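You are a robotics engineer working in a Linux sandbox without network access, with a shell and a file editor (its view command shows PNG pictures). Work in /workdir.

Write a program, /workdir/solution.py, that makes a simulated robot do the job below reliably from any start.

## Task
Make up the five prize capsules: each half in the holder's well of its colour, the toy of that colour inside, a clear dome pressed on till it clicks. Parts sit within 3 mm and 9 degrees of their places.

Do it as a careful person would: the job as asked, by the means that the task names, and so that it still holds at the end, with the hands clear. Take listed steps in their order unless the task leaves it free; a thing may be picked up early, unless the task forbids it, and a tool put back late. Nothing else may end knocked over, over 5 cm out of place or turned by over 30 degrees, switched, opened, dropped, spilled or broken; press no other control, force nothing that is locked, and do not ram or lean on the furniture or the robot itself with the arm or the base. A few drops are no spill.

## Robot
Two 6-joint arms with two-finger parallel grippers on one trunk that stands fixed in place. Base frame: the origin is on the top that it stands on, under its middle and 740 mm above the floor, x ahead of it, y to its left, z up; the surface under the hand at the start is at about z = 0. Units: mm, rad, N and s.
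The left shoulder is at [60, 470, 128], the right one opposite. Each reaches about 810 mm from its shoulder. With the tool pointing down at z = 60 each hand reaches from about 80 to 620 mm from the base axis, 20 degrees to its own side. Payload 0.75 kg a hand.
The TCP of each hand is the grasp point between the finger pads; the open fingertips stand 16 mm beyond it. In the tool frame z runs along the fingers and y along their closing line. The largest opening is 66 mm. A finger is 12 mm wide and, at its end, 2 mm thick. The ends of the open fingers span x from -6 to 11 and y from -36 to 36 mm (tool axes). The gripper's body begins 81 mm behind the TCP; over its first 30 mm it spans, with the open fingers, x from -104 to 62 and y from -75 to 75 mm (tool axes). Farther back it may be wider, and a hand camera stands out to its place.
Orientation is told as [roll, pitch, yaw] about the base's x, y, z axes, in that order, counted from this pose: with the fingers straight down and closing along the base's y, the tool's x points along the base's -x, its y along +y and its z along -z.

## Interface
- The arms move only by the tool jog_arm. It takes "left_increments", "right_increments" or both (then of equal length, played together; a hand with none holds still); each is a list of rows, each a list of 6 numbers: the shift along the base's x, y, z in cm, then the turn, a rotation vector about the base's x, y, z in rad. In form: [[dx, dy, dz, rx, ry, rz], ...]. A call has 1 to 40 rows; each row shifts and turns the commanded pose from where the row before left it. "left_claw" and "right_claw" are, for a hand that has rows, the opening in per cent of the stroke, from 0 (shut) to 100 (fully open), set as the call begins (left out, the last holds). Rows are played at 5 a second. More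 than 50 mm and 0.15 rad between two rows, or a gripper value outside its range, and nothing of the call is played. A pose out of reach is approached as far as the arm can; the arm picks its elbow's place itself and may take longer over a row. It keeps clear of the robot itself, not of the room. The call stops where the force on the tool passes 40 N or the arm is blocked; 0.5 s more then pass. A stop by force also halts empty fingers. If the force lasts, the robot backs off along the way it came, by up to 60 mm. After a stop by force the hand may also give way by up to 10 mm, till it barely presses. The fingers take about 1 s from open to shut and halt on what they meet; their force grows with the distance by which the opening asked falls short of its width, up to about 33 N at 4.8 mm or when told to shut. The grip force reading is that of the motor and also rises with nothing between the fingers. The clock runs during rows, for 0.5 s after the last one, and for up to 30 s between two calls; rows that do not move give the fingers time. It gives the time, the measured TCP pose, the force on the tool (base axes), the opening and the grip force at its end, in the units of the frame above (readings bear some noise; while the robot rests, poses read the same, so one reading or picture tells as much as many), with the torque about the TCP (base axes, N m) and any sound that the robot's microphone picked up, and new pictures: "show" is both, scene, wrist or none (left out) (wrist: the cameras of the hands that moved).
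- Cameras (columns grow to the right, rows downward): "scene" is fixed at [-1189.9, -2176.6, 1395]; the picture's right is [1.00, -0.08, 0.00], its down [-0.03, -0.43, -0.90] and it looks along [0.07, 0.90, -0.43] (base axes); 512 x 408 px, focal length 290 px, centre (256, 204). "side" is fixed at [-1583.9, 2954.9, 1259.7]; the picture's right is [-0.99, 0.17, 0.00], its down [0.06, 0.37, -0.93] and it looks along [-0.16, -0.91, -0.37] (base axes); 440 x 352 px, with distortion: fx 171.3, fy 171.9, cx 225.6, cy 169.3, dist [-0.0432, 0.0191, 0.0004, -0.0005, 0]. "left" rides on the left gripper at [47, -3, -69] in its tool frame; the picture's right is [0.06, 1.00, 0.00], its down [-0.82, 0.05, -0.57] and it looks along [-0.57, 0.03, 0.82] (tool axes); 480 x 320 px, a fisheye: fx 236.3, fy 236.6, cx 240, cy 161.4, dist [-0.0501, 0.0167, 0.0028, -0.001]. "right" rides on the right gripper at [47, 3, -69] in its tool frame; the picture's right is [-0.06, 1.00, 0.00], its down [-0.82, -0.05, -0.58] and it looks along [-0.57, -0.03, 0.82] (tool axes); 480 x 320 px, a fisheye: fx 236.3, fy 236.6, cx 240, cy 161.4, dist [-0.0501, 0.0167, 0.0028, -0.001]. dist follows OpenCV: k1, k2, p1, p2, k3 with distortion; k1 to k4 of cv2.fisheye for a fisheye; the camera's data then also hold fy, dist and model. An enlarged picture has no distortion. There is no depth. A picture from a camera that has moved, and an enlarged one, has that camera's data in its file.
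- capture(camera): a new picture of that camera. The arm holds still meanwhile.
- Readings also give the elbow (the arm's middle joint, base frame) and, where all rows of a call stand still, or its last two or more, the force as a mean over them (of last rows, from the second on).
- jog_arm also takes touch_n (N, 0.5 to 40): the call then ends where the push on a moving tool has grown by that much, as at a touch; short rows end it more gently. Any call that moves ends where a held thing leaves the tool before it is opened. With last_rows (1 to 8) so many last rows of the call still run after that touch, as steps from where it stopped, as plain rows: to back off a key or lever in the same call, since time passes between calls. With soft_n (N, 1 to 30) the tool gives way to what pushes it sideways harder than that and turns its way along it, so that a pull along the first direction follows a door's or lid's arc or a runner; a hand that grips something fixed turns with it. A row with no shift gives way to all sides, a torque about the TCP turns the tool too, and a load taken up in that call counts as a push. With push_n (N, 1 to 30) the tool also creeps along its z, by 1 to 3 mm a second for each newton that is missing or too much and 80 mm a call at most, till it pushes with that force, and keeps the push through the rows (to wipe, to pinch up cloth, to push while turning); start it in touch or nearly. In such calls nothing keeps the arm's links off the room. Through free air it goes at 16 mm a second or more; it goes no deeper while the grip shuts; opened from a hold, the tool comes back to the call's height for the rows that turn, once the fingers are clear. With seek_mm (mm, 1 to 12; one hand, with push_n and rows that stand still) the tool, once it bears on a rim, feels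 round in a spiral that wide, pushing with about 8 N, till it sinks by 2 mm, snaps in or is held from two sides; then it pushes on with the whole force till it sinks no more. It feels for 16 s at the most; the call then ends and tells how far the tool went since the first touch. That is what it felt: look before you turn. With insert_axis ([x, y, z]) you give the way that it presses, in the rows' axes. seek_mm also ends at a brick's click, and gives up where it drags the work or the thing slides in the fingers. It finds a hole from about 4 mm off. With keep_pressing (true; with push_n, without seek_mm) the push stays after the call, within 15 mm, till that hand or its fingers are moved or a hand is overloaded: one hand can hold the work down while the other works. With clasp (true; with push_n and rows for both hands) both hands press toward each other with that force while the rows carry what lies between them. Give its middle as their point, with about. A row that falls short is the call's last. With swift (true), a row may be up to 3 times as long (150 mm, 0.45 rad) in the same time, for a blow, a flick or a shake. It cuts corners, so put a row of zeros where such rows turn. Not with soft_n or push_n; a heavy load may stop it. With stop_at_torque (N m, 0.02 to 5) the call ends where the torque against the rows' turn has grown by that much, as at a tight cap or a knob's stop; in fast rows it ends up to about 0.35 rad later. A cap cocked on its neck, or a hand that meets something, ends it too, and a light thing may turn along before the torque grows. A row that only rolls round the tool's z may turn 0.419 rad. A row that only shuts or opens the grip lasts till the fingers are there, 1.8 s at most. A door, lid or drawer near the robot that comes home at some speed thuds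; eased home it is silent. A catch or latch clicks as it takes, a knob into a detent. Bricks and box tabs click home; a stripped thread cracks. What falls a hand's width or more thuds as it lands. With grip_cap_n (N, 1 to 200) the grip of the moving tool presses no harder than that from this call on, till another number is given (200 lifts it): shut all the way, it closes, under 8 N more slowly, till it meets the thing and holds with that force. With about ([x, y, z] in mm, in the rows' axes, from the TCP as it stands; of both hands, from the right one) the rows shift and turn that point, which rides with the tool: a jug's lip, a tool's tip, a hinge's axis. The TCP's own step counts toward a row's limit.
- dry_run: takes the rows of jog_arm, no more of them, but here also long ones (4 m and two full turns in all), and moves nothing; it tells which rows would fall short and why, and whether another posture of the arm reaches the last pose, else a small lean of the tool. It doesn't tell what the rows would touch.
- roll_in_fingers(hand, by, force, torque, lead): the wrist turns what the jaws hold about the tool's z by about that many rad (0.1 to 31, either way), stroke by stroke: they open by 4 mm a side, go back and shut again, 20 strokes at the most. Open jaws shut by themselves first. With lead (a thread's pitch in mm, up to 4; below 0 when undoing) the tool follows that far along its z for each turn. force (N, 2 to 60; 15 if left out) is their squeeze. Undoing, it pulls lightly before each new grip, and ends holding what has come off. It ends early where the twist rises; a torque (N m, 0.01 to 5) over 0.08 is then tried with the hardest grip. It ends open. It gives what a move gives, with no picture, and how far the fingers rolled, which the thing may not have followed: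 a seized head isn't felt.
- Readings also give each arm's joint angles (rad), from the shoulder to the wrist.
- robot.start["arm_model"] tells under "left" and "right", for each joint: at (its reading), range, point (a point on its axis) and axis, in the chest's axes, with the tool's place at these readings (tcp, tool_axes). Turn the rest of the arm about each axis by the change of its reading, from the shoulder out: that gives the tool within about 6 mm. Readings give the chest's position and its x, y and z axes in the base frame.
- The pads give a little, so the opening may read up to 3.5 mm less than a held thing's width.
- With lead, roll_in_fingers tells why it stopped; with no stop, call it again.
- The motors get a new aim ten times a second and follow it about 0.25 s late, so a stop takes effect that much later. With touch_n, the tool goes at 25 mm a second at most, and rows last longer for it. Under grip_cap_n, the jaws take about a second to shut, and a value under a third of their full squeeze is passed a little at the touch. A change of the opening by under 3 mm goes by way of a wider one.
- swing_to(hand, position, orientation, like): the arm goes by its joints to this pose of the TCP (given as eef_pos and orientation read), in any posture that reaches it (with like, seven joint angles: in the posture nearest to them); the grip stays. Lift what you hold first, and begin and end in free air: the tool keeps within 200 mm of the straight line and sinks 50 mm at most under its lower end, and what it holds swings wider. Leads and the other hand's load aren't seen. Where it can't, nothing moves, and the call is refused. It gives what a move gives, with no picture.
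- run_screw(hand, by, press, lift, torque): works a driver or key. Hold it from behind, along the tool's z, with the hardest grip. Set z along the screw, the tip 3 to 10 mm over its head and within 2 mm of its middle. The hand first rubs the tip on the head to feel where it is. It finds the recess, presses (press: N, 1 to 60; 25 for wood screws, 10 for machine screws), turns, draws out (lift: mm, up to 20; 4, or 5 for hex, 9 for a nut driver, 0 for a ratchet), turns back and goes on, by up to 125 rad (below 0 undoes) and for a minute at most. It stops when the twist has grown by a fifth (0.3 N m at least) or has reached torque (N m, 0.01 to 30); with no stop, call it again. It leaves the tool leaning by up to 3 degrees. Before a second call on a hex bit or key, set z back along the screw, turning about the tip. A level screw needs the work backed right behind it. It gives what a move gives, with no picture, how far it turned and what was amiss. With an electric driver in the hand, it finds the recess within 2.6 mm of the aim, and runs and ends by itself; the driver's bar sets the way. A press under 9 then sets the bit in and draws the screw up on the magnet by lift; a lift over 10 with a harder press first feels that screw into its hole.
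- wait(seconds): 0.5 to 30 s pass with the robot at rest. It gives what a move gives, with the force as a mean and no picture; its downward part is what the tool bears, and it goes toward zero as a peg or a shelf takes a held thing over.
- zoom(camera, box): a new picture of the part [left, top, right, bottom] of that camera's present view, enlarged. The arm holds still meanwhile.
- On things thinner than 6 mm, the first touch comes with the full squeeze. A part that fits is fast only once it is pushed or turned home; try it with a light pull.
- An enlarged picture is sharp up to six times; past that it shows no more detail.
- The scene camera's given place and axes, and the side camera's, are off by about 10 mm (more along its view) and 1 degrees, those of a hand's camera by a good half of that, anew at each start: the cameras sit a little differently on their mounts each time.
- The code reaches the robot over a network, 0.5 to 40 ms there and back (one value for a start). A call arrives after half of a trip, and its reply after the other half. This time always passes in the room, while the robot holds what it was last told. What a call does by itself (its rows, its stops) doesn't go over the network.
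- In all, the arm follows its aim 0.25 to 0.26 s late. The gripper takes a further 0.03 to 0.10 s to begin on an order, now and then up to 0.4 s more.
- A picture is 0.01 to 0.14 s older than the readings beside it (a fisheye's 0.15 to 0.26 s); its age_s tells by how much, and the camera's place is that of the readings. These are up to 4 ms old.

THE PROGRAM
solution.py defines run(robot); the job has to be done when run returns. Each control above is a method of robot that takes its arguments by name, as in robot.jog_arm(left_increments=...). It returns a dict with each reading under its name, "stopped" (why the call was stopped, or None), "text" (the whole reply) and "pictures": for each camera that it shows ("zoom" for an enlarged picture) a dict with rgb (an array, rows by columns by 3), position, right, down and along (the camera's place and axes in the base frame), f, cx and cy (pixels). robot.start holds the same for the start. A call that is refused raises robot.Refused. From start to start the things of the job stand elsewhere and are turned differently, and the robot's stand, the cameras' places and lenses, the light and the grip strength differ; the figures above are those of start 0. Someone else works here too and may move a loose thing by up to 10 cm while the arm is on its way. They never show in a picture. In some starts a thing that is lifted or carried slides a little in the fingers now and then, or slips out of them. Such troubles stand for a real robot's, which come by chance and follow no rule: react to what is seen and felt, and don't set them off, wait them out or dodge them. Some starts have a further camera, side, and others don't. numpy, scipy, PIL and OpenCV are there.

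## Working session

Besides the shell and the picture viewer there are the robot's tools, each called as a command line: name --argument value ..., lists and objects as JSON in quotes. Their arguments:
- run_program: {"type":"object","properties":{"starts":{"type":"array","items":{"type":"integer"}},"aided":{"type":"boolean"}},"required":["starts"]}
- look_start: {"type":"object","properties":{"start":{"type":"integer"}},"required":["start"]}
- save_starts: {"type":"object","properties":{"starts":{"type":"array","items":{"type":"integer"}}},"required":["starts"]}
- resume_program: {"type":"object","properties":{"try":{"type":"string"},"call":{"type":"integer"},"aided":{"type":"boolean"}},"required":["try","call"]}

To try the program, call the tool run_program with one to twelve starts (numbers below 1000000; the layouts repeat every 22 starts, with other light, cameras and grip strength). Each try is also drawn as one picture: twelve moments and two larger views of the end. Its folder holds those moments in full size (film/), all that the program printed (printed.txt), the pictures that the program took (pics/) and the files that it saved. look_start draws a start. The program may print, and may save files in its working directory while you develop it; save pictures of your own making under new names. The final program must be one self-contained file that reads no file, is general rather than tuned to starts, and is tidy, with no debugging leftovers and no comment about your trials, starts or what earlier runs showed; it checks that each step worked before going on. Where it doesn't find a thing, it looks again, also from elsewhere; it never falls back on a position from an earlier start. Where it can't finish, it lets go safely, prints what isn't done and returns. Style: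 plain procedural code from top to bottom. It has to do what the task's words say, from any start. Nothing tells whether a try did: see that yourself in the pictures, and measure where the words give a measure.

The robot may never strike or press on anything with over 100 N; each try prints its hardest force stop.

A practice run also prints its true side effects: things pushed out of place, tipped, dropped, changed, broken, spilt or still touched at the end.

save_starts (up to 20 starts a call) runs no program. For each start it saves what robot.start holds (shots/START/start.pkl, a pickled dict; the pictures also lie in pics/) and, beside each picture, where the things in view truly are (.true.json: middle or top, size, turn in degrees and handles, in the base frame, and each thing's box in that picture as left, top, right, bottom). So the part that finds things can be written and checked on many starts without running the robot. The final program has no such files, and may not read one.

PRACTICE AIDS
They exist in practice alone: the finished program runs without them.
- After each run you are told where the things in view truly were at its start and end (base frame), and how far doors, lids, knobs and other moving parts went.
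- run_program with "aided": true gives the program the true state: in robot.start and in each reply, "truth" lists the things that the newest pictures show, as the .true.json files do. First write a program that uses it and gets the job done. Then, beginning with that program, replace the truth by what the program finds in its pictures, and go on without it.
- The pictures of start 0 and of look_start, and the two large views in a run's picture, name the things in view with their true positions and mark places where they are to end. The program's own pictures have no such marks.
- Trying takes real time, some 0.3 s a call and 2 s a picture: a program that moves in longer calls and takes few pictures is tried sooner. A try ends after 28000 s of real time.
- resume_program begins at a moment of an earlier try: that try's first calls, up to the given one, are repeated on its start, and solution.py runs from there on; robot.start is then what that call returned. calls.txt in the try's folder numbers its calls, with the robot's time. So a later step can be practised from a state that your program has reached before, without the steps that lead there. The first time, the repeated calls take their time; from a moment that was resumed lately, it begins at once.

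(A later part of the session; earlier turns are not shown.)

run_program --starts '[0,5,13]' --aided true

```text
start 0: the program ran to its end; ended at 242 s after 200 calls; force stops 0; side effects: none; picture: runs/005_start0/film.png
truly, at the start (base frame, mm): capsule holder middle [317.0, 51.0, 14.0], turned -91.0 degrees; capsule half middle [414.0, -278.0, 16.0], turned -11.0 degrees; toy car middle [476.0, 255.0, 9.0], turned -117.0 degrees; capsule half middle [442.0, -43.0, 16.0], turned 50.0 degrees; toy duck middle [259.0, -158.0, 11.0], turned 98.0 degrees; capsule half middle [490.0, 66.0, 16.0], turned -153.0 degrees; toy frog middle [409.0, 38.0, 9.0], turned -46.0 degrees; capsule half middle [300.0, 426.0, 16.0], turned -7.0 degrees; toy die middle [527.0, 149.0, 10.0], turned 111.0 degrees; capsule half middle [225.0, 303.0, 16.0], turned -10.0 degrees; toy pig middle [280.0, -208.0, 10.0], turned 96.0 degrees; capsule dome middle [319.0, -293.0, 13.0], turned 67.0 degrees; capsule dome middle [531.0, -104.0, 13.0], turned 146.0 degrees; capsule dome middle [495.0, -186.0, 13.0], turned -22.0 degrees; capsule dome middle [438.0, 458.0, 13.0], turned -170.0 degrees; capsule dome middle [474.0, 316.0, 13.0], turned -80.0 degrees
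truly, at the end (base frame, mm): capsule holder middle [317.0, 51.0, 14.0], turned -91.0 degrees; capsule half middle [414.0, -278.0, 16.0], turned -11.0 degrees; toy car middle [476.0, 255.0, 9.0], turned -117.0 degrees; capsule half middle [442.0, -43.0, 16.0], turned 50.0 degrees; toy duck middle [259.0, -158.0, 11.0], turned 98.0 degrees; capsule half middle [490.0, 66.0, 16.0], turned -153.0 degrees; toy frog middle [409.0, 38.0, 9.0], turned -46.0 degrees; toy die middle [527.0, 149.0, 10.0], turned 111.0 degrees; capsule half middle [225.0, 303.0, 16.0], turned -10.0 degrees; toy pig middle [280.0, -208.0, 10.0], turned 96.0 degrees; capsule dome middle [319.0, -293.0, 13.0], turned 67.0 degrees; capsule dome middle [531.0, -104.0, 13.0], turned 146.0 degrees; capsule dome middle [495.0, -186.0, 13.0], turned -22.0 degrees; capsule dome middle [474.0, 316.0, 13.0], turned -80.0 degrees
 78.6] [-0.014, 0.007, -1.199] [-2.4, 1.0, -0.5] 66.0 None 211.9
GO left [321.5 121.   80. ] [ 0.   0.  -1.2] -> [321.4, 123.5, 78.4] [-0.014, 0.007, -1.199] [0.6, -1.1, 0.6] 66.0 None 212.8
GO left [320. 121.  80.] [ 0.   0.  -1.2] -> [320.2, 122.8, 78.4] [-0.014, 0.007, -1.199] [1.4, -1.8, 0.7] 66.0 None 213.7
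GO left [318.5 121.   80. ] [ 0.   0.  -1.2] -> [319.2, 123.1, 77.7] [-0.015, 0.01, -1.199] [2.1, -3.3, 0.6] 66.0 None 214.6
GO left [317. 121.  80.] [ 0.   0.  -1.2] -> [317.2, 122.9, 76.3] [-0.016, 0.014, -1.199] [2.7, -4.6, 0.6] 66.0 None 215.6
GO left [317.  122.5  80. ] [ 0.   0.  -1.2] -> [316.2, 124.1, 74.7] [-0.016, 0.016, -1.199] [3.6, -3.3, 0.0] 66.0 None 216.5
GO left [317. 124.  80.] [ 0.   0.  -1.2] -> [314.8, 125.5, 72.8] [-0.017, 0.021, -1.199] [4.3, -5.0, -1.3] 66.0 None 217.4
GO left [317.  125.5  80. ] [ 0.   0.  -1.2] -> [314.5, 125.9, 73.1] [-0.017, 0.021, -1.199] [3.8, -5.2, -0.7] 66.0 None 218.3
GO left [317. 127.  80.] [ 0.   0.  -1.2] -> [315.1, 127.6, 73.0] [-0.017, 0.021, -1.199] [3.4, -6.0, -0.1] 66.0 None 219.2
GO left [317.  128.5  80. ] [ 0.   0.  -1.2] -> [315.2, 129.1, 72.6] [-0.017, 0.021, -1.199] [4.5, -5.4, -0.4] 66.0 None 220.2
GO left [317. 130.  80.] [ 0.   0.  -1.2] -> [315.0, 130.5, 72.7] [-0.017, 0.021, -1.199] [4.9, -5.9, -1.1] 66.0 None 221.1
GO left [317.  128.5  80. ] [ 0.   0.  -1.2] -> [315.0, 130.5, 72.8] [-0.017, 0.021, -1.199] [2.0, -2.3, -0.5] 66.0 None 222.0
GO left [317. 127.  80.] [ 0.   0.  -1.2] -> [315.1, 130.5, 73.0] [-0.017, 0.019, -1.199] [0.8, -1.0, -1.3] 66.0 None 222.9
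GO left [317.  125.5  80. ] [ 0.   0.  -1.2] -> [315.2, 130.3, 73.2] [-0.017, 0.019, -1.199] [-1.3, 0.9, -1.8] 66.0 None 223.9
GO left [317. 124.  80.] [ 0.   0.  -1.2] -> [314.4, 129.2, 73.5] [-0.017, 0.017, -1.199] [-0.6, 2.1, -1.1] 66.0 None 224.8
GO left [317.  122.5  80. ] [ 0.   0.  -1.2] -> [315.2, 128.0, 75.0] [-0.016, 0.016, -1.199] [-1.7, 2.3, -1.1] 66.0 None 225.7
GO left [317. 121.  80.] [ 0.   0.  -1.2] -> [315.5, 125.2, 77.5] [-0.014, 0.009, -1.199] [-3.4, 5.0, -2.0] 66.0 None 226.6
wait [315.7, 124.8, 77.8] [-0.014, 0.007, -1.199]
wait [315.7, 124.6, 78.1] [-0.014, 0.007, -1.199]
wait [315.8, 124.4, 78.2] [-0.014, 0.007, -1.199]
wait [315.9, 124.2, 78.3] [-0.014, 0.007, -1.201]
GO left [317. 121. 200.] (0, 0, 0) -> [317.8, 122.2, 188.6] [0.021, 0.016, -0.003] [1.3, 0.1, -3.1] 66.0 None 239.6
GO left [250. 400. 250.] (0, 0, 0) -> [250.5, 398.8, 254.5] [-0.005, -0.003, 0.002] [2.7, -1.0, 2.7] 66.0 None 242.5

start 5: the program ran to its end; ended at 248 s after 200 calls; force stops 0; side effects: none; picture: runs/005_start5/film.png
truly, at the start (base frame, mm): capsule holder middle [341.0, -13.0, 14.0], turned 93.0 degrees; capsule half middle [141.0, -199.0, 16.0], turned 131.0 degrees; toy car middle [454.0, -171.0, 9.0], turned -84.0 degrees; capsule half middle [313.0, -291.0, 16.0], turned -46.0 degrees; toy duck middle [520.0, 95.0, 11.0], turned -173.0 degrees; capsule half middle [484.0, 274.0, 16.0], turned -114.0 degrees; toy frog middle [554.0, -12.0, 9.0], turned -105.0 degrees; capsule half middle [448.0, 62.0, 16.0], turned -64.0 degrees; toy die middle [251.0, 233.0, 10.0], turned -14.0 degrees; capsule half middle [279.0, 416.0, 16.0], turned 172.0 degrees; toy pig middle [506.0, -243.0, 10.0], turned -29.0 degrees; capsule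 dome middle [216.0, 53.0, 13.0], turned -94.0 degrees; capsule dome middle [423.0, -350.0, 13.0], turned -67.0 degrees; capsule dome middle [431.0, -234.0, 13.0], turned 97.0 degrees; capsule dome middle [408.0, 384.0, 13.0], turned -7.0 degrees; capsule dome middle [179.0, 170.0, 13.0], turned 133.0 degrees
truly, at the end (base frame, mm): capsule holder middle [341.0, -13.0, 14.0], turned 93.0 degrees; capsule half middle [141.0, -199.0, 16.0], turned 131.0 degrees; toy car middle [454.0, -171.0, 9.0], turned -84.0 degrees; capsule half middle [313.0, -291.0, 16.0], turned -46.0 degrees; toy duck middle [520.0, 95.0, 11.0], turned -173.0 degrees; capsule half middle [484.0, 274.0, 16.0], turned -114.0 degrees; toy frog middle [554.0, -12.0, 9.0], turned -105.0 degrees; capsule half middle [448.0, 62.0, 16.0], turned -64.0 degrees; capsule half middle [279.0, 416.0, 16.0], turned 172.0 degrees; toy pig middle [506.0, -243.0, 10.0], turned -29.0 degrees; capsule dome middle [216.0, 53.0, 13.0], turned -94.0 degrees; capsule dome middle [423.0, -350.0, 13.0], turned -67.0 degrees; capsule dome middle [431.0, -234.0, 13.0], turned 97.0 degrees; capsule dome middle [179.0, 170.0, 13.0], turned 133.0 degrees
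-1.2] -> [347.7, 61.0, 81.1] [-0.019, 0.005, -1.201] [-0.2, 0.1, -0.3] 66.1 None 217.1
GO left [345.5  57.   80. ] [ 0.   0.  -1.2] -> [346.8, 60.7, 80.7] [-0.019, 0.007, -1.201] [3.4, -4.6, 2.0] 66.1 None 218.0
GO left [344.  57.  80.] [ 0.   0.  -1.2] -> [345.7, 60.5, 80.2] [-0.019, 0.007, -1.201] [2.1, -4.0, 1.1] 66.1 None 218.9
GO left [342.5  57.   80. ] [ 0.   0.  -1.2] -> [344.5, 60.6, 78.7] [-0.019, 0.011, -1.201] [3.8, -5.7, 0.8] 66.1 None 219.9
GO left [341.  57.  80.] [ 0.   0.  -1.2] -> [342.3, 60.0, 78.0] [-0.021, 0.012, -1.201] [3.1, -4.9, 1.3] 66.1 None 220.9
GO left [341.   58.5  80. ] [ 0.   0.  -1.2] -> [341.3, 61.5, 74.7] [-0.021, 0.017, -1.201] [5.0, -6.7, -0.2] 66.1 None 221.8
GO left [341.  60.  80.] [ 0.   0.  -1.2] -> [340.5, 62.6, 72.7] [-0.023, 0.021, -1.201] [5.2, -5.5, -0.3] 66.1 None 222.7
GO left [341.   61.5  80. ] [ 0.   0.  -1.2] -> [340.4, 63.8, 71.7] [-0.023, 0.023, -1.201] [4.0, -7.7, -0.6] 66.1 None 223.7
GO left [341.  63.  80.] [ 0.   0.  -1.2] -> [340.1, 65.0, 71.9] [-0.023, 0.023, -1.199] [4.8, -7.7, -0.1] 66.1 None 224.6
GO left [341.   64.5  80. ] [ 0.   0.  -1.2] -> [340.3, 67.3, 72.4] [-0.023, 0.023, -1.199] [5.4, -7.7, -0.7] 66.1 None 225.5
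GO left [341.  66.  80.] [ 0.   0.  -1.2] -> [339.6, 68.4, 72.5] [-0.023, 0.023, -1.201] [4.7, -7.3, 0.1] 66.1 None 226.4
GO left [341.   64.5  80. ] [ 0.   0.  -1.2] -> [339.6, 68.5, 72.6] [-0.023, 0.023, -1.199] [2.6, -3.9, -0.8] 66.1 None 227.3
GO left [341.  63.  80.] [ 0.   0.  -1.2] -> [339.6, 68.4, 72.8] [-0.023, 0.023, -1.199] [1.4, -0.9, -1.6] 66.1 None 228.2
GO left [341.   61.5  80. ] [ 0.   0.  -1.2] -> [340.5, 67.0, 74.8] [-0.023, 0.019, -1.201] [-1.0, 1.1, -2.0] 66.1 None 229.2
GO left [341.  60.  80.] [ 0.   0.  -1.2] -> [339.9, 66.1, 75.6] [-0.021, 0.016, -1.201] [-2.7, 3.2, -2.4] 66.1 None 230.1
GO left [341.   58.5  80. ] [ 0.   0.  -1.2] -> [340.8, 64.1, 78.6] [-0.021, 0.01, -1.2] [-3.2, 4.6, -1.2] 66.1 None 231.0
GO left [341.  57.  80.] [ 0.   0.  -1.2] -> [340.8, 62.5, 80.8] [-0.019, 0.007, -1.201] [-2.9, 6.0, -1.7] 66.1 None 231.9
wait [340.9, 62.0, 81.0] [-0.019, 0.005, -1.201]
wait [341.2, 61.6, 81.1] [-0.019, 0.005, -1.201]
wait [341.2, 61.4, 81.2] [-0.019, 0.005, -1.201]
wait [341.3, 61.2, 81.3] [-0.019, 0.005, -1.201]
GO left [341.  57. 200.] (0, 0, 0) -> [341.7, 59.0, 194.1] [0.009, 0.004, -0.005] [-2.2, 2.8, -3.1] 66.1 None 244.8
GO left [250. 400. 250.] (0, 0, 0) -> [252.7, 400.6, 257.7] [-0.011, -0.009, 0.002] [3.2, -1.1, 2.2] 66.1 None 248.2

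start 13: the program ran to its end; ended at 251 s after 200 calls; force stops 0; side effects: none; picture: runs/005_start13/film.png
truly, at the start (base frame, mm): capsule holder middle [266.0, 106.0, 14.0], turned -90.0 degrees; capsule half middle [84.0, 41.0, 16.0], turned 84.0 degrees; toy car middle [521.0, 398.0, 9.0], turned -175.0 degrees; capsule half middle [431.0, -121.0, 16.0], turned -123.0 degrees; toy duck middle [466.0, 104.0, 11.0], turned -112.0 degrees; capsule half middle [406.0, 201.0, 16.0], turned -5.0 degrees; toy frog middle [509.0, 205.0, 9.0], turned 66.0 degrees; capsule half middle [377.0, 23.0, 16.0], turned 128.0 degrees; toy die middle [328.0, 336.0, 10.0], turned -69.0 degrees; capsule half middle [178.0, 358.0, 16.0], turned -8.0 degrees; toy pig middle [152.0, 65.0, 10.0], turned -110.0 degrees; capsule dome middle [217.0, -258.0, 13.0], turned 118.0 degrees; capsule dome middle [356.0, -158.0, 13.0], turned 4.0 degrees; capsule dome middle [403.0, -274.0, 13.0], turned 73.0 degrees; capsule dome middle [287.0, 478.0, 13.0], turned -23.0 degrees; capsule dome middle [91.0, 138.0, 13.0], turned -85.0 degrees
truly, at the end (base frame, mm): capsule holder middle [266.0, 106.0, 14.0], turned -90.0 degrees; capsule half middle [84.0, 41.0, 16.0], turned 84.0 degrees; toy car middle [521.0, 398.0, 9.0], turned -175.0 degrees; capsule half middle [431.0, -121.0, 16.0], turned -123.0 degrees; toy duck middle [466.0, 104.0, 11.0], turned -112.0 degrees; capsule half middle [406.0, 201.0, 16.0], turned -5.0 degrees; toy frog middle [509.0, 205.0, 9.0], turned 66.0 degrees; capsule half middle [377.0, 23.0, 16.0], turned 128.0 degrees; toy die middle [328.0, 336.0, 10.0], turned -69.0 degrees; capsule half middle [178.0, 358.0,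 16.0], turned -8.0 degrees; toy pig middle [152.0, 65.0, 10.0], turned -110.0 degrees; capsule dome middle [217.0, -258.0, 13.0], turned 118.0 degrees; capsule dome middle [356.0, -158.0, 13.0], turned 4.0 degrees; capsule dome middle [403.0, -274.0, 13.0], turned 73.0 degrees; capsule dome middle [91.0, 138.0, 13.0], turned -85.0 degrees
 [-0.005, -0.003, -1.199] [-0.8, 1.8, 0.6] 66.0 None 220.3
GO left [270.5 176.   80. ] [ 0.   0.  -1.2] -> [270.1, 178.0, 82.8] [-0.005, -0.003, -1.201] [1.1, -2.0, 0.5] 66.0 None 221.2
GO left [269. 176.  80.] [ 0.   0.  -1.2] -> [268.8, 177.5, 82.4] [-0.005, -0.002, -1.201] [1.7, -2.7, 0.4] 66.0 None 222.2
GO left [267.5 176.   80. ] [ 0.   0.  -1.2] -> [266.7, 177.9, 81.3] [-0.007, 0.002, -1.201] [2.4, -3.5, 0.3] 66.0 None 223.1
GO left [266. 176.  80.] [ 0.   0.  -1.2] -> [265.5, 178.8, 80.0] [-0.007, 0.004, -1.199] [3.2, -2.7, 0.7] 66.0 None 224.0
GO left [266.  177.5  80. ] [ 0.   0.  -1.2] -> [264.9, 179.5, 79.1] [-0.007, 0.005, -1.199] [4.0, -4.7, -0.1] 66.0 None 225.0
GO left [266. 179.  80.] [ 0.   0.  -1.2] -> [264.3, 180.4, 79.0] [-0.009, 0.007, -1.199] [2.6, -6.3, -0.8] 66.0 None 225.9
GO left [266.  180.5  80. ] [ 0.   0.  -1.2] -> [263.4, 181.8, 78.2] [-0.009, 0.007, -1.201] [3.5, -5.4, -1.3] 66.0 None 226.8
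GO left [266. 182.  80.] [ 0.   0.  -1.2] -> [263.5, 182.7, 78.2] [-0.009, 0.007, -1.201] [3.6, -4.8, -1.1] 66.0 None 227.7
GO left [266.  183.5  80. ] [ 0.   0.  -1.2] -> [263.5, 183.4, 78.7] [-0.009, 0.007, -1.201] [3.1, -4.0, -0.5] 66.0 None 228.7
GO left [266. 185.  80.] [ 0.   0.  -1.2] -> [264.0, 184.5, 78.9] [-0.007, 0.006, -1.201] [3.9, -4.4, 0.4] 66.0 None 229.6
GO left [266.  183.5  80. ] [ 0.   0.  -1.2] -> [264.0, 184.6, 78.9] [-0.007, 0.006, -1.201] [3.7, -3.7, -0.9] 66.0 None 230.5
GO left [266. 182.  80.] [ 0.   0.  -1.2] -> [263.9, 184.6, 79.0] [-0.007, 0.006, -1.201] [0.1, -1.8, -2.9] 66.0 None 231.4
GO left [266.  180.5  80. ] [ 0.   0.  -1.2] -> [263.9, 184.5, 79.2] [-0.007, 0.006, -1.201] [0.1, -0.2, -1.6] 66.0 None 232.4
GO left [266. 179.  80.] [ 0.   0.  -1.2] -> [263.8, 183.6, 79.8] [-0.007, 0.004, -1.201] [-1.3, 2.8, -1.9] 66.0 None 233.3
GO left [266.  177.5  80. ] [ 0.   0.  -1.2] -> [263.2, 182.5, 80.7] [-0.007, 0.004, -1.199] [-2.3, 2.0, -2.6] 66.0 None 234.2
GO left [266. 176.  80.] [ 0.   0.  -1.2] -> [263.1, 180.7, 82.3] [-0.007, -0.002, -1.199] [-0.6, 1.9, -1.3] 66.0 None 235.2
wait [263.3, 180.3, 82.6] [-0.005, -0.002, -1.199]
wait [263.5, 179.6, 83.0] [-0.005, -0.004, -1.199]
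wait [263.6, 179.4, 83.1] [-0.005, -0.004, -1.199]
wait [263.6, 179.1, 83.3] [-0.005, -0.004, -1.201]
GO left [266. 176. 200.] (0, 0, 0) -> [265.3, 177.5, 193.9] [0.028, 0.002, -0.002] [0.6, -1.0, -2.8] 66.0 None 248.1
GO left [250. 400. 250.] (0, 0, 0) -> [248.7, 397.3, 254.9] [0.005, -0.014, 0.0] [2.7, -0.7, 2.4] 66.0 None 250.6
```

```bash
cd /workdir; ls runs; cut -c1-220 runs/005_start0/printed.txt | sed -n 1,75p
```

```text
003_start0
004_start22
005_start0
005_start13
005_start5
GO left [250. 400. 250.] (0, 0, 0) -> [249.5, 401.2, 253.9] [-0.005, 0.003, 0.002] [2.0, -0.4, 2.1] 66.0 None 2.5
GO right [ 250. -400.  250.] (0, 0, 0) -> [252.2, -398.5, 257.3] [0.011, -0.005, 0.002] [2.5, 2.5, 1.6] 66.0 None 5.9
GO right [297. -79. 200.] (0, 0, 0) -> [297.5, -80.8, 203.9] [0.004, -0.003, 0.003] [-3.7, -5.0, -3.2] 66.0 None 9.0
GO right [279.11277147 126.2559556   80.        ] [ 0.         -0.4         0.90851527] -> [277.0, 123.0, 81.0] [0.009, -0.388, 0.911] [-3.5, -8.2, 0.2] 66.0 None 11.9
GO right [229.96088191  31.16554627 200.        ] [ 0.         -0.4         1.02353586] -> [231.2, 32.0, 193.4] [0.012, -0.382, 1.023] [1.0, 6.7, 0.2] 66.0 None 14.2
GO right [258.90126455 -49.13061635 100.        ] [0.         0.         1.65698539] -> [257.9, -49.1, 107.6] [0.021, -0.01, 1.655] [-0.8, 0.8, 2.3] 66.0 None 16.8
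GO right [ 310.7519813  -133.63475241   80.        ] [ 5.55111512e-17 -2.00000000e-01  6.19636737e-01] -> [309.2, -135.1, 77.3] [0.011, -0.178, 0.623] [2.5, 5.1, -0.4] 66.0 None 19.7
GO right [319.33989636   1.61162102  80.        ] [ 0.         -0.2         1.12183463] -> [318.3, -4.3, 82.4] [0.021, -0.199, 1.115] [-3.1, -4.0, 0.0] 66.0 None 21.9
GO right [328.32933396  -5.52265767  80.        ] [ 5.55111512e-17 -2.00000000e-01  6.86849946e-01] -> [327.4, -9.1, 83.2] [0.012, -0.202, 0.684] [-1.7, -2.5, 0.5] 66.0 None 23.8
GO right [285.7668056  -84.93190217 140.        ] [ 1.11022302e-16 -2.00000000e-01  9.90374942e-01] -> [284.7, -84.4, 137.0] [0.014, -0.183, 0.988] [2.2, 5.1, 0.4] 66.0 None 25.7
GO right [327.87419333 -91.0691486  200.        ] [ 5.55111512e-17 -4.00000000e-01  7.48249208e-01] -> [325.1, -92.7, 192.8] [0.008, -0.37, 0.75] [0.5, 1.1, -2.5] 66.0 None 27.5
GO right [258.48274314 -83.20724307 100.        ] [0.        0.        0.9726089] -> [258.7, -87.3, 107.3] [0.016, -0.002, 0.965] [-2.3, -4.0, 0.2] 66.0 None 29.6
GO right [340.51092837 -71.00334873 200.        ] [0.         0.         0.59375122] -> [339.3, -73.1, 204.0] [0.014, -0.004, 0.597] [-2.5, -3.5, -1.5] 66.0 None 31.8
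GO right [ 274.97053217 -106.86229802  100.        ] [ 5.55111512e-17 -2.00000000e-01  5.33374825e-01] -> [274.7, -111.7, 99.5] [0.003, -0.185, 0.536] [3.4, 5.6, -0.6] 66.0 None 33.9
GO right [336.07971738 -18.37338735 200.        ] [ 1.11022302e-16 -4.00000000e-01  1.05411325e+00] -> [337.0, -21.8, 202.0] [0.019, -0.393, 1.051] [-3.0, -6.1, -2.4] 66.0 None 36.0
GO right [255.34683716 -13.13238305 140.        ] [-5.55111512e-17 -4.00000000e-01  7.31553873e-01] -> [256.3, -14.3, 133.7] [-0.002, -0.379, 0.736] [1.7, 6.1, 0.4] 66.0 None 38.0
GO right [232.21353349 -81.48975196 140.        ] [-5.55111512e-17 -4.00000000e-01  6.90639106e-01] -> [232.2, -82.0, 139.0] [0.002, -0.388, 0.695] [2.6, 4.1, -0.1] 66.0 None 39.7
GO right [265.88017413 100.93359511  70.        ] [ 5.55111512e-17 -2.00000000e-01  7.43572638e-01] -> [265.6, 97.8, 71.5] [0.009, -0.201, 0.742] [-1.7, -10.0, -1.3] 66.0 None 42.3
GO right [277.67307699 -10.53703061 200.        ] [ 0.         -0.4         0.99214905] -> [278.6, -10.3, 195.7] [0.011, -0.379, 0.992] [3.8, 5.8, 0.6] 66.0 None 44.6
GO right [265.84935323 -73.09083833 200.        ] [ 1.11022302e-16 -2.00000000e-01  6.74833238e-01] -> [265.1, -72.3, 198.4] [0.002, -0.187, 0.682] [3.1, 6.3, 1.5] 66.0 None 46.6
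GO right [ 252.72231264 -147.42625016   70.        ] [ 0.          0.         -0.07801442] -> [251.6, -150.5, 76.7] [0.004, -0.009, -0.072] [0.7, 1.1, 2.6] 66.0 None 49.1
GO right [327.15817123  16.39794013 140.        ] [ 0.         -0.2         0.76827243] -> [326.2, 12.4, 143.4] [0.009, -0.201, 0.767] [-2.9, -6.5, -1.9] 66.0 None 51.8
GO right [ 316.66684612 -137.64725398   70.        ] [-1.11022302e-16 -4.00000000e-01  8.72611333e-01] -> [314.7, -140.2, 70.3] [0.012, -0.386, 0.871] [2.9, 3.1, -0.5] 66.0 None 54.2
GO right [336.44600314  12.21081647 200.        ] [ 0.         -0.2         0.84042388] -> [335.1, 11.1, 202.9] [0.012, -0.199, 0.841] [-4.0, -7.9, -3.0] 66.0 None 56.7
GO right [244.70684406  40.74975214  70.        ] [ 0.         -0.4         0.90680668] -> [242.8, 37.6, 65.9] [0.007, -0.377, 0.915] [1.1, 5.6, -0.1] 66.0 None 59.1
GO right [263.92591782  42.3912625   70.        ] [0.        0.        1.6683441] -> [261.4, 39.8, 74.1] [0.026, 0.0, 1.663] [-3.2, -7.8, -1.1] 66.0 None 61.8
GO right [271.72988364  -5.59681452  80.        ] [0.         0.         0.75036032] -> [269.6, -7.9, 72.3] [0.0, 0.025, 0.754] [3.3, 6.9, 0.0] 66.0 None 64.5
GO right [278.40186653 -48.27206171 140.        ] [0.         0.         1.46292117] -> [278.9, -48.9, 134.7] [0.024, 0.016, 1.46] [1.9, 4.2, 0.0] 66.0 None 66.9
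GO right [297.24531109 -88.59654428  80.        ] [-5.55111512e-17 -4.00000000e-01  8.90778511e-01] -> [294.5, -90.1, 76.9] [0.017, -0.381, 0.892] [3.0, 4.8, -0.6] 66.0 None 69.2
GO right [317. -19. 110.] [0.  0.  1.2] -> [316.8, -22.9, 112.2] [0.019, 0.002, 1.196] [-2.4, -4.8, -0.8] 66.0 None 71.4
GO right [317. -19. 105.] [0.  0.  1.2] -> [317.4, -21.7, 110.8] [0.018, -0.002, 1.197] [-0.5, 0.1, 1.6] 66.0 None 72.3
GO right [317. -19. 100.] [0.  0.  1.2] -> [316.9, -20.7, 106.5] [0.018, -0.003, 1.199] [0.9, 0.1, 2.3] 66.0 None 73.2
GO right [317. -19.  95.] [0.  0.  1.2] -> [316.9, -20.9, 101.5] [0.018, -0.003, 1.199] [0.6, 1.3, 2.8] 66.0 None 74.1
GO right [317. -19.  90.] [0.  0.  1.2] -> [316.6, -21.6, 95.9] [0.018, -0.003, 1.199] [0.5, 0.2, 1.9] 66.0 None 75.0
GO right [317. -19.  85.] [0.  0.  1.2] -> [316.6, -20.9, 92.2] [0.017, -0.004, 1.197] [0.6, 0.3, 1.8] 66.0 None 76.0
GO right [317. -19.  80.] [0.  0.  1.2] -> [316.9, -20.8, 87.2] [0.017, -0.005, 1.197] [0.2, 0.2, 2.6] 66.0 None 76.9
GO right [317. -19.  85.] [0.  0.  1.2] -> [316.3, -21.8, 87.4] [0.019, 0.001, 1.197] [-1.4, -1.2, 0.1] 66.0 None 77.8
GO right [317. -19.  90.] [0.  0.  1.2] -> [315.9, -21.7, 91.4] [0.019, 0.005, 1.199] [-2.5, -5.3, -0.6] 66.0 None 78.7
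GO right [317. -19.  95.] [0.  0.  1.2] -> [315.4, -21.5, 95.2] [0.019, 0.009, 1.2] [-2.5, -4.8, -1.1] 66.0 None 79.7
GO right [317. -19. 100.] [0.  0.  1.2] -> [315.2, -21.8, 97.6] [0.019, 0.012, 1.201] [-2.2, -3.3, -1.9] 66.0 None 80.6
GO right [317. -19. 105.] [0.  0.  1.2] -> [314.7, -22.3, 100.4] [0.021, 0.016, 1.201] [-1.1, -2.3, -2.0] 66.0 None 81.5
GO right [317. -19. 110.] [0.  0.  1.2] -> [315.0, -22.1, 105.1] [0.021, 0.018, 1.201] [-1.2, -2.3, -2.1] 66.0 None 82.4
GO right [317. -19. 100.] [0.  0.  1.2] -> [315.7, -21.0, 100.7] [0.019, 0.008, 1.2] [2.1, 4.0, 1.7] 66.0 None 83.3
GO right [317. -19.  90.] [0.  0.  1.2] -> [315.9, -21.0, 93.0] [0.017, 0.004, 1.201] [1.2, 3.0, 2.6] 66.0 None 84.3
GO right [317. -19.  80.] [0.  0.  1.2] -> [315.8, -20.7, 86.8] [0.018, -0.002, 1.199] [0.5, 1.0, 2.3] 66.0 None 85.2
GO right [318.5 -19.   80. ] [0.  0.  1.2] -> [315.9, -20.7, 86.5] [0.018, -0.004, 1.199] [-1.0, -3.0, 1.2] 66.0 None 86.1
GO right [320. -19.  80.] [0.  0.  1.2] -> [316.2, -21.1, 84.4] [0.018, 0.0, 1.201] [-3.8, -3.8, 0.3] 66.0 None 87.0
GO right [321.5 -19.   80. ] [0.  0.  1.2] -> [318.3, -21.0, 83.4] [0.017, 0.002, 1.2] [-2.5, -5.9, -0.9] 66.0 None 87.9
GO right [323. -19.  80.] [0.  0.  1.2] -> [319.8, -21.4, 83.8] [0.017, 0.002, 1.2] [-4.2, -6.6, -0.6] 66.0 None 88.8
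GO right [324.5 -19.   80. ] [0.  0.  1.2] -> [321.0, -20.7, 83.3] [0.017, 0.002, 1.2] [-2.6, -4.1, -0.4] 66.0 None 89.8
GO right [326. -19.  80.] [0.  0.  1.2] -> [322.1, -21.2, 83.0] [0.017, 0.002, 1.2] [-2.9, -5.4, -1.0] 66.0 None 90.7
GO right [324.5 -19.   80. ] [0.  0.  1.2] -> [322.2, -21.2, 82.8] [0.017, 0.002, 1.2] [-3.7, -5.5, -0.1] 66.0 None 91.6
GO right [323. -19.  80.] [0.  0.  1.2] -> [322.2, -21.2, 82.8] [0.017, 0.002, 1.2] [-1.9, -5.0, -0.1] 66.0 None 92.5
GO right [321.5 -19.   80. ] [0.  0.  1.2] -> [322.2, -21.2, 82.7] [0.017, 0.004, 1.2] [1.7, 2.4, 1.8] 66.0 None 93.5
GO right [320. -19.  80.] [0.  0.  1.2] -> [320.1, -21.7, 80.6] [0.019, 0.007, 1.201] [2.4, 3.2, 1.6] 66.0 None 94.4
GO right [318.5 -19.   80. ] [0.  0.  1.2] -> [319.1, -21.5, 80.8] [0.019, 0.009, 1.201] [0.7, 4.2, 0.6] 66.0 None 95.3
GO right [317. -19.  80.] [0.  0.  1.2] -> [316.9, -21.5, 78.3] [0.019, 0.012, 1.201] [3.2, 5.0, 1.5] 66.0 None 96.2
GO right [317.  -17.5  80. ] [0.  0.  1.2] -> [316.7, -21.4, 78.3] [0.019, 0.012, 1.201] [-1.1, -1.1, -0.4] 66.0 None 97.1
GO right [317. -16.  80.] [0.  0.  1.2] -> [316.3, -19.4, 80.9] [0.019, 0.007, 1.201] [-3.0, -5.2, -1.5] 66.0 None 98.0
GO right [317.  -14.5  80. ] [0.  0.  1.2] -> [316.1, -18.0, 82.2] [0.018, 0.003, 1.201] [-3.7, -6.2, -1.0] 66.0 None 99.0
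GO right [317. -13.  80.] [0.  0.  1.2] -> [317.0, -16.6, 83.6] [0.018, 0.002, 1.201] [-2.6, -6.1, 0.0] 66.0 None 99.9
GO right [317.  -11.5  80. ] [0.  0.  1.2] -> [317.0, -14.6, 83.7] [0.018, 0.002, 1.201] [-3.7, -7.1, -1.0] 66.0 None 100.8
GO right [317. -10.  80.] [0.  0.  1.2] -> [316.8, -13.3, 83.3] [0.018, 0.002, 1.201] [-3.3, -6.4, -0.7] 66.0 None 101.7
GO right [317.  -11.5  80. ] [0.  0.  1.2] -> [316.8, -13.3, 83.2] [0.018, 0.002, 1.201] [-0.4, 0.2, 1.0] 66.0 None 102.6
GO right [317. -13.  80.] [0.  0.  1.2] -> [315.7, -15.4, 80.0] [0.019, 0.011, 1.201] [2.7, 4.1, 0.7] 66.0 None 103.6
GO right [317.  -14.5  80. ] [0.  0.  1.2] -> [314.9, -16.7, 77.1] [0.019, 0.016, 1.201] [3.0, 5.0, 0.1] 66.0 None 104.5
GO right [317. -16.  80.] [0.  0.  1.2] -> [314.3, -18.1, 74.7] [0.019, 0.019, 1.201] [3.8, 7.3, -0.2] 66.0 None 105.4
GO right [317.  -17.5  80. ] [0.  0.  1.2] -> [313.5, -19.4, 72.1] [0.021, 0.024, 1.201] [4.3, 8.0, 0.5] 66.0 None 106.3
GO right [317. -19.  80.] [0.  0.  1.2] -> [315.0, -21.4, 71.6] [0.021, 0.026, 1.201] [4.0, 8.3, -0.4] 66.0 None 107.2
wait [315.0, -21.4, 72.0] [0.021, 0.025, 1.201]
wait [315.1, -21.2, 72.3] [0.021, 0.023, 1.201]
wait [315.2, -21.3, 72.8] [0.021, 0.023, 1.201]
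wait [315.2, -21.2, 73.2] [0.021, 0.021, 1.2]
GO right [317. -19. 200.] (0, 0, 0) -> [316.2, -20.3, 203.0] [0.002, -0.007, -0.002] [-4.5, -8.2, -2.9] 66.0 None 120.2
GO right [ 250. -400.  250.] (0, 0, 0) -> [250.3, -398.7, 258.2] [0.01, -0.009, -0.002] [3.5, 0.4, 1.5] 66.0 None 123.9
```

```bash
cd /workdir; cat > /tmp/col.py <<'E'
import json,pickle,numpy as np,cv2
import matplotlib; matplotlib.use('Agg'); import matplotlib.pyplot as plt
E
python3 -c "import matplotlib" ; python3 -c "import torch"; python3 -c "import sklearn"; python3 -c "import numba"; pip list 2>/dev/null | head -30
cat > /tmp/col.py <<'E'
import json,pickle,numpy as np,cv2
H=np.zeros((400,720))
H2=np.zeros((400,720))
for s in range(24):
    d=pickle.load(open(f'shots/{s}/start.pkl','rb'))
    for c in('left','right'):
        im=d['pictures'][c]['rgb'].astype(np.float32)
        reg=im[10:115,90:390].reshape(-1,3)
        lum=reg.mean(1); sat=(reg.max(1)-reg.min(1))/(reg.max(1)+1)
        t=np.median(reg[(sat<.25)&(lum<np.percentile(lum,70))],0)
        fin=np.median(im[200:260,85:105].reshape(-1,3),0)
        n=im/t*t.mean()
        hsv=cv2.cvtColor(n[:190]/255,cv2.COLOR_RGB2HSV).reshape(-1,3)
        ok=hsv[:,2]>0.5*t.mean()/255
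        np.add.at(H,((hsv[ok,1]*399).astype(int),((hsv[ok,0]+60)%360*2).astype(int)),1)
        if s%3==0: print(s,c,t,fin,d['pictures'][c]['f'],d['pictures'][c]['cx'],d['pictures'][c]['cy'],d['pictures'][c]['dist'])
I=cv2.applyColorMap(np.clip(np.log1p(H)*45,0,255).astype(np.uint8),cv2.COLORMAP_JET)
for h in range(0,360,20): cv2.putText(I,str((h-60)%360),(h*2,395),0,.35,(255,255,255));cv2.line(I,(h*2,380),(h*2,399),(255,255,255))
for s in range(10): cv2.putText(I,str(s/10),(0,s*40+4),0,.35,(255,255,255))
cv2.imwrite('v/a.png',cv2.resize(I,None,fx=1.5,fy=1.5))
E
python3 /tmp/col.py
```

```text
0 left [137. 137. 139.] [53. 50. 46.] 236.3 240.0 161.4 [-0.0501  0.0167  0.0028 -0.001 ]
0 right [86. 88. 89.] [35. 34. 32.] 236.3 240.0 161.4 [-0.0501  0.0167  0.0028 -0.001 ]
3 left [113. 108. 109.] [39. 35. 33.] 236.3 240.0 161.4 [-0.0501  0.0167  0.0028 -0.001 ]
3 right [ 92.  95. 102.] [60.5 62.  66. ] 236.3 240.0 161.4 [-0.0501  0.0167  0.0028 -0.001 ]
6 left [104.  97.  91.] [31. 27. 22.] 236.3 240.0 161.4 [-0.0501  0.0167  0.0028 -0.001 ]
6 right [129. 124. 117.] [58. 54. 50.] 236.3 240.0 161.4 [-0.0501  0.0167  0.0028 -0.001 ]
9 left [96. 95. 93.] [34. 31. 27.] 236.3 240.0 161.4 [-0.0501  0.0167  0.0028 -0.001 ]
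9 right [103. 108. 112.] [36. 35. 33.] 236.3 240.0 161.4 [-0.0501  0.0167  0.0028 -0.001 ]
12 left [85. 89. 93.] [21. 21. 19.] 236.3 240.0 161.4 [-0.0501  0.0167  0.0028 -0.001 ]
12 right [82. 79. 78.] [31. 27. 25.] 236.3 240.0 161.4 [-0.0501  0.0167  0.0028 -0.001 ]
15 left [126. 122. 116.] [59. 55. 47.] 236.3 240.0 161.4 [-0.0501  0.0167  0.0028 -0.001 ]
15 right [89. 87. 82.] [27. 24. 20.] 236.3 240.0 161.4 [-0.0501  0.0167  0.0028 -0.001 ]
18 left [90. 94. 96.] [19. 19. 17.] 236.3 240.0 161.4 [-0.0501  0.0167  0.0028 -0.001 ]
18 right [104. 104. 102.] [28. 27. 24.] 236.3 240.0 161.4 [-0.0501  0.0167  0.0028 -0.001 ]
21 left [79. 75. 72.] [19. 16. 13.] 236.3 240.0 161.4 [-0.0501  0.0167  0.0028 -0.001 ]
21 right [116. 101.  94.] [49. 41. 34.] 236.3 240.0 161.4 [-0.0501  0.0167  0.0028 -0.001 ]Traceback (most recent call last):
  File "<string>", line 1, in <module>
    import matplotlib
ModuleNotFoundError: No module named 'matplotlib'
Traceback (most recent call last):
  File "<string>", line 1, in <module>
    import torch
ModuleNotFoundError: No module named 'torch'
Traceback (most recent call last):
  File "<string>", line 1, in <module>
    import sklearn
ModuleNotFoundError: No module named 'sklearn'
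Traceback (most recent call last):
  File "<string>", line 1, in <module>
    import numba
ModuleNotFoundError: No module named 'numba'
```

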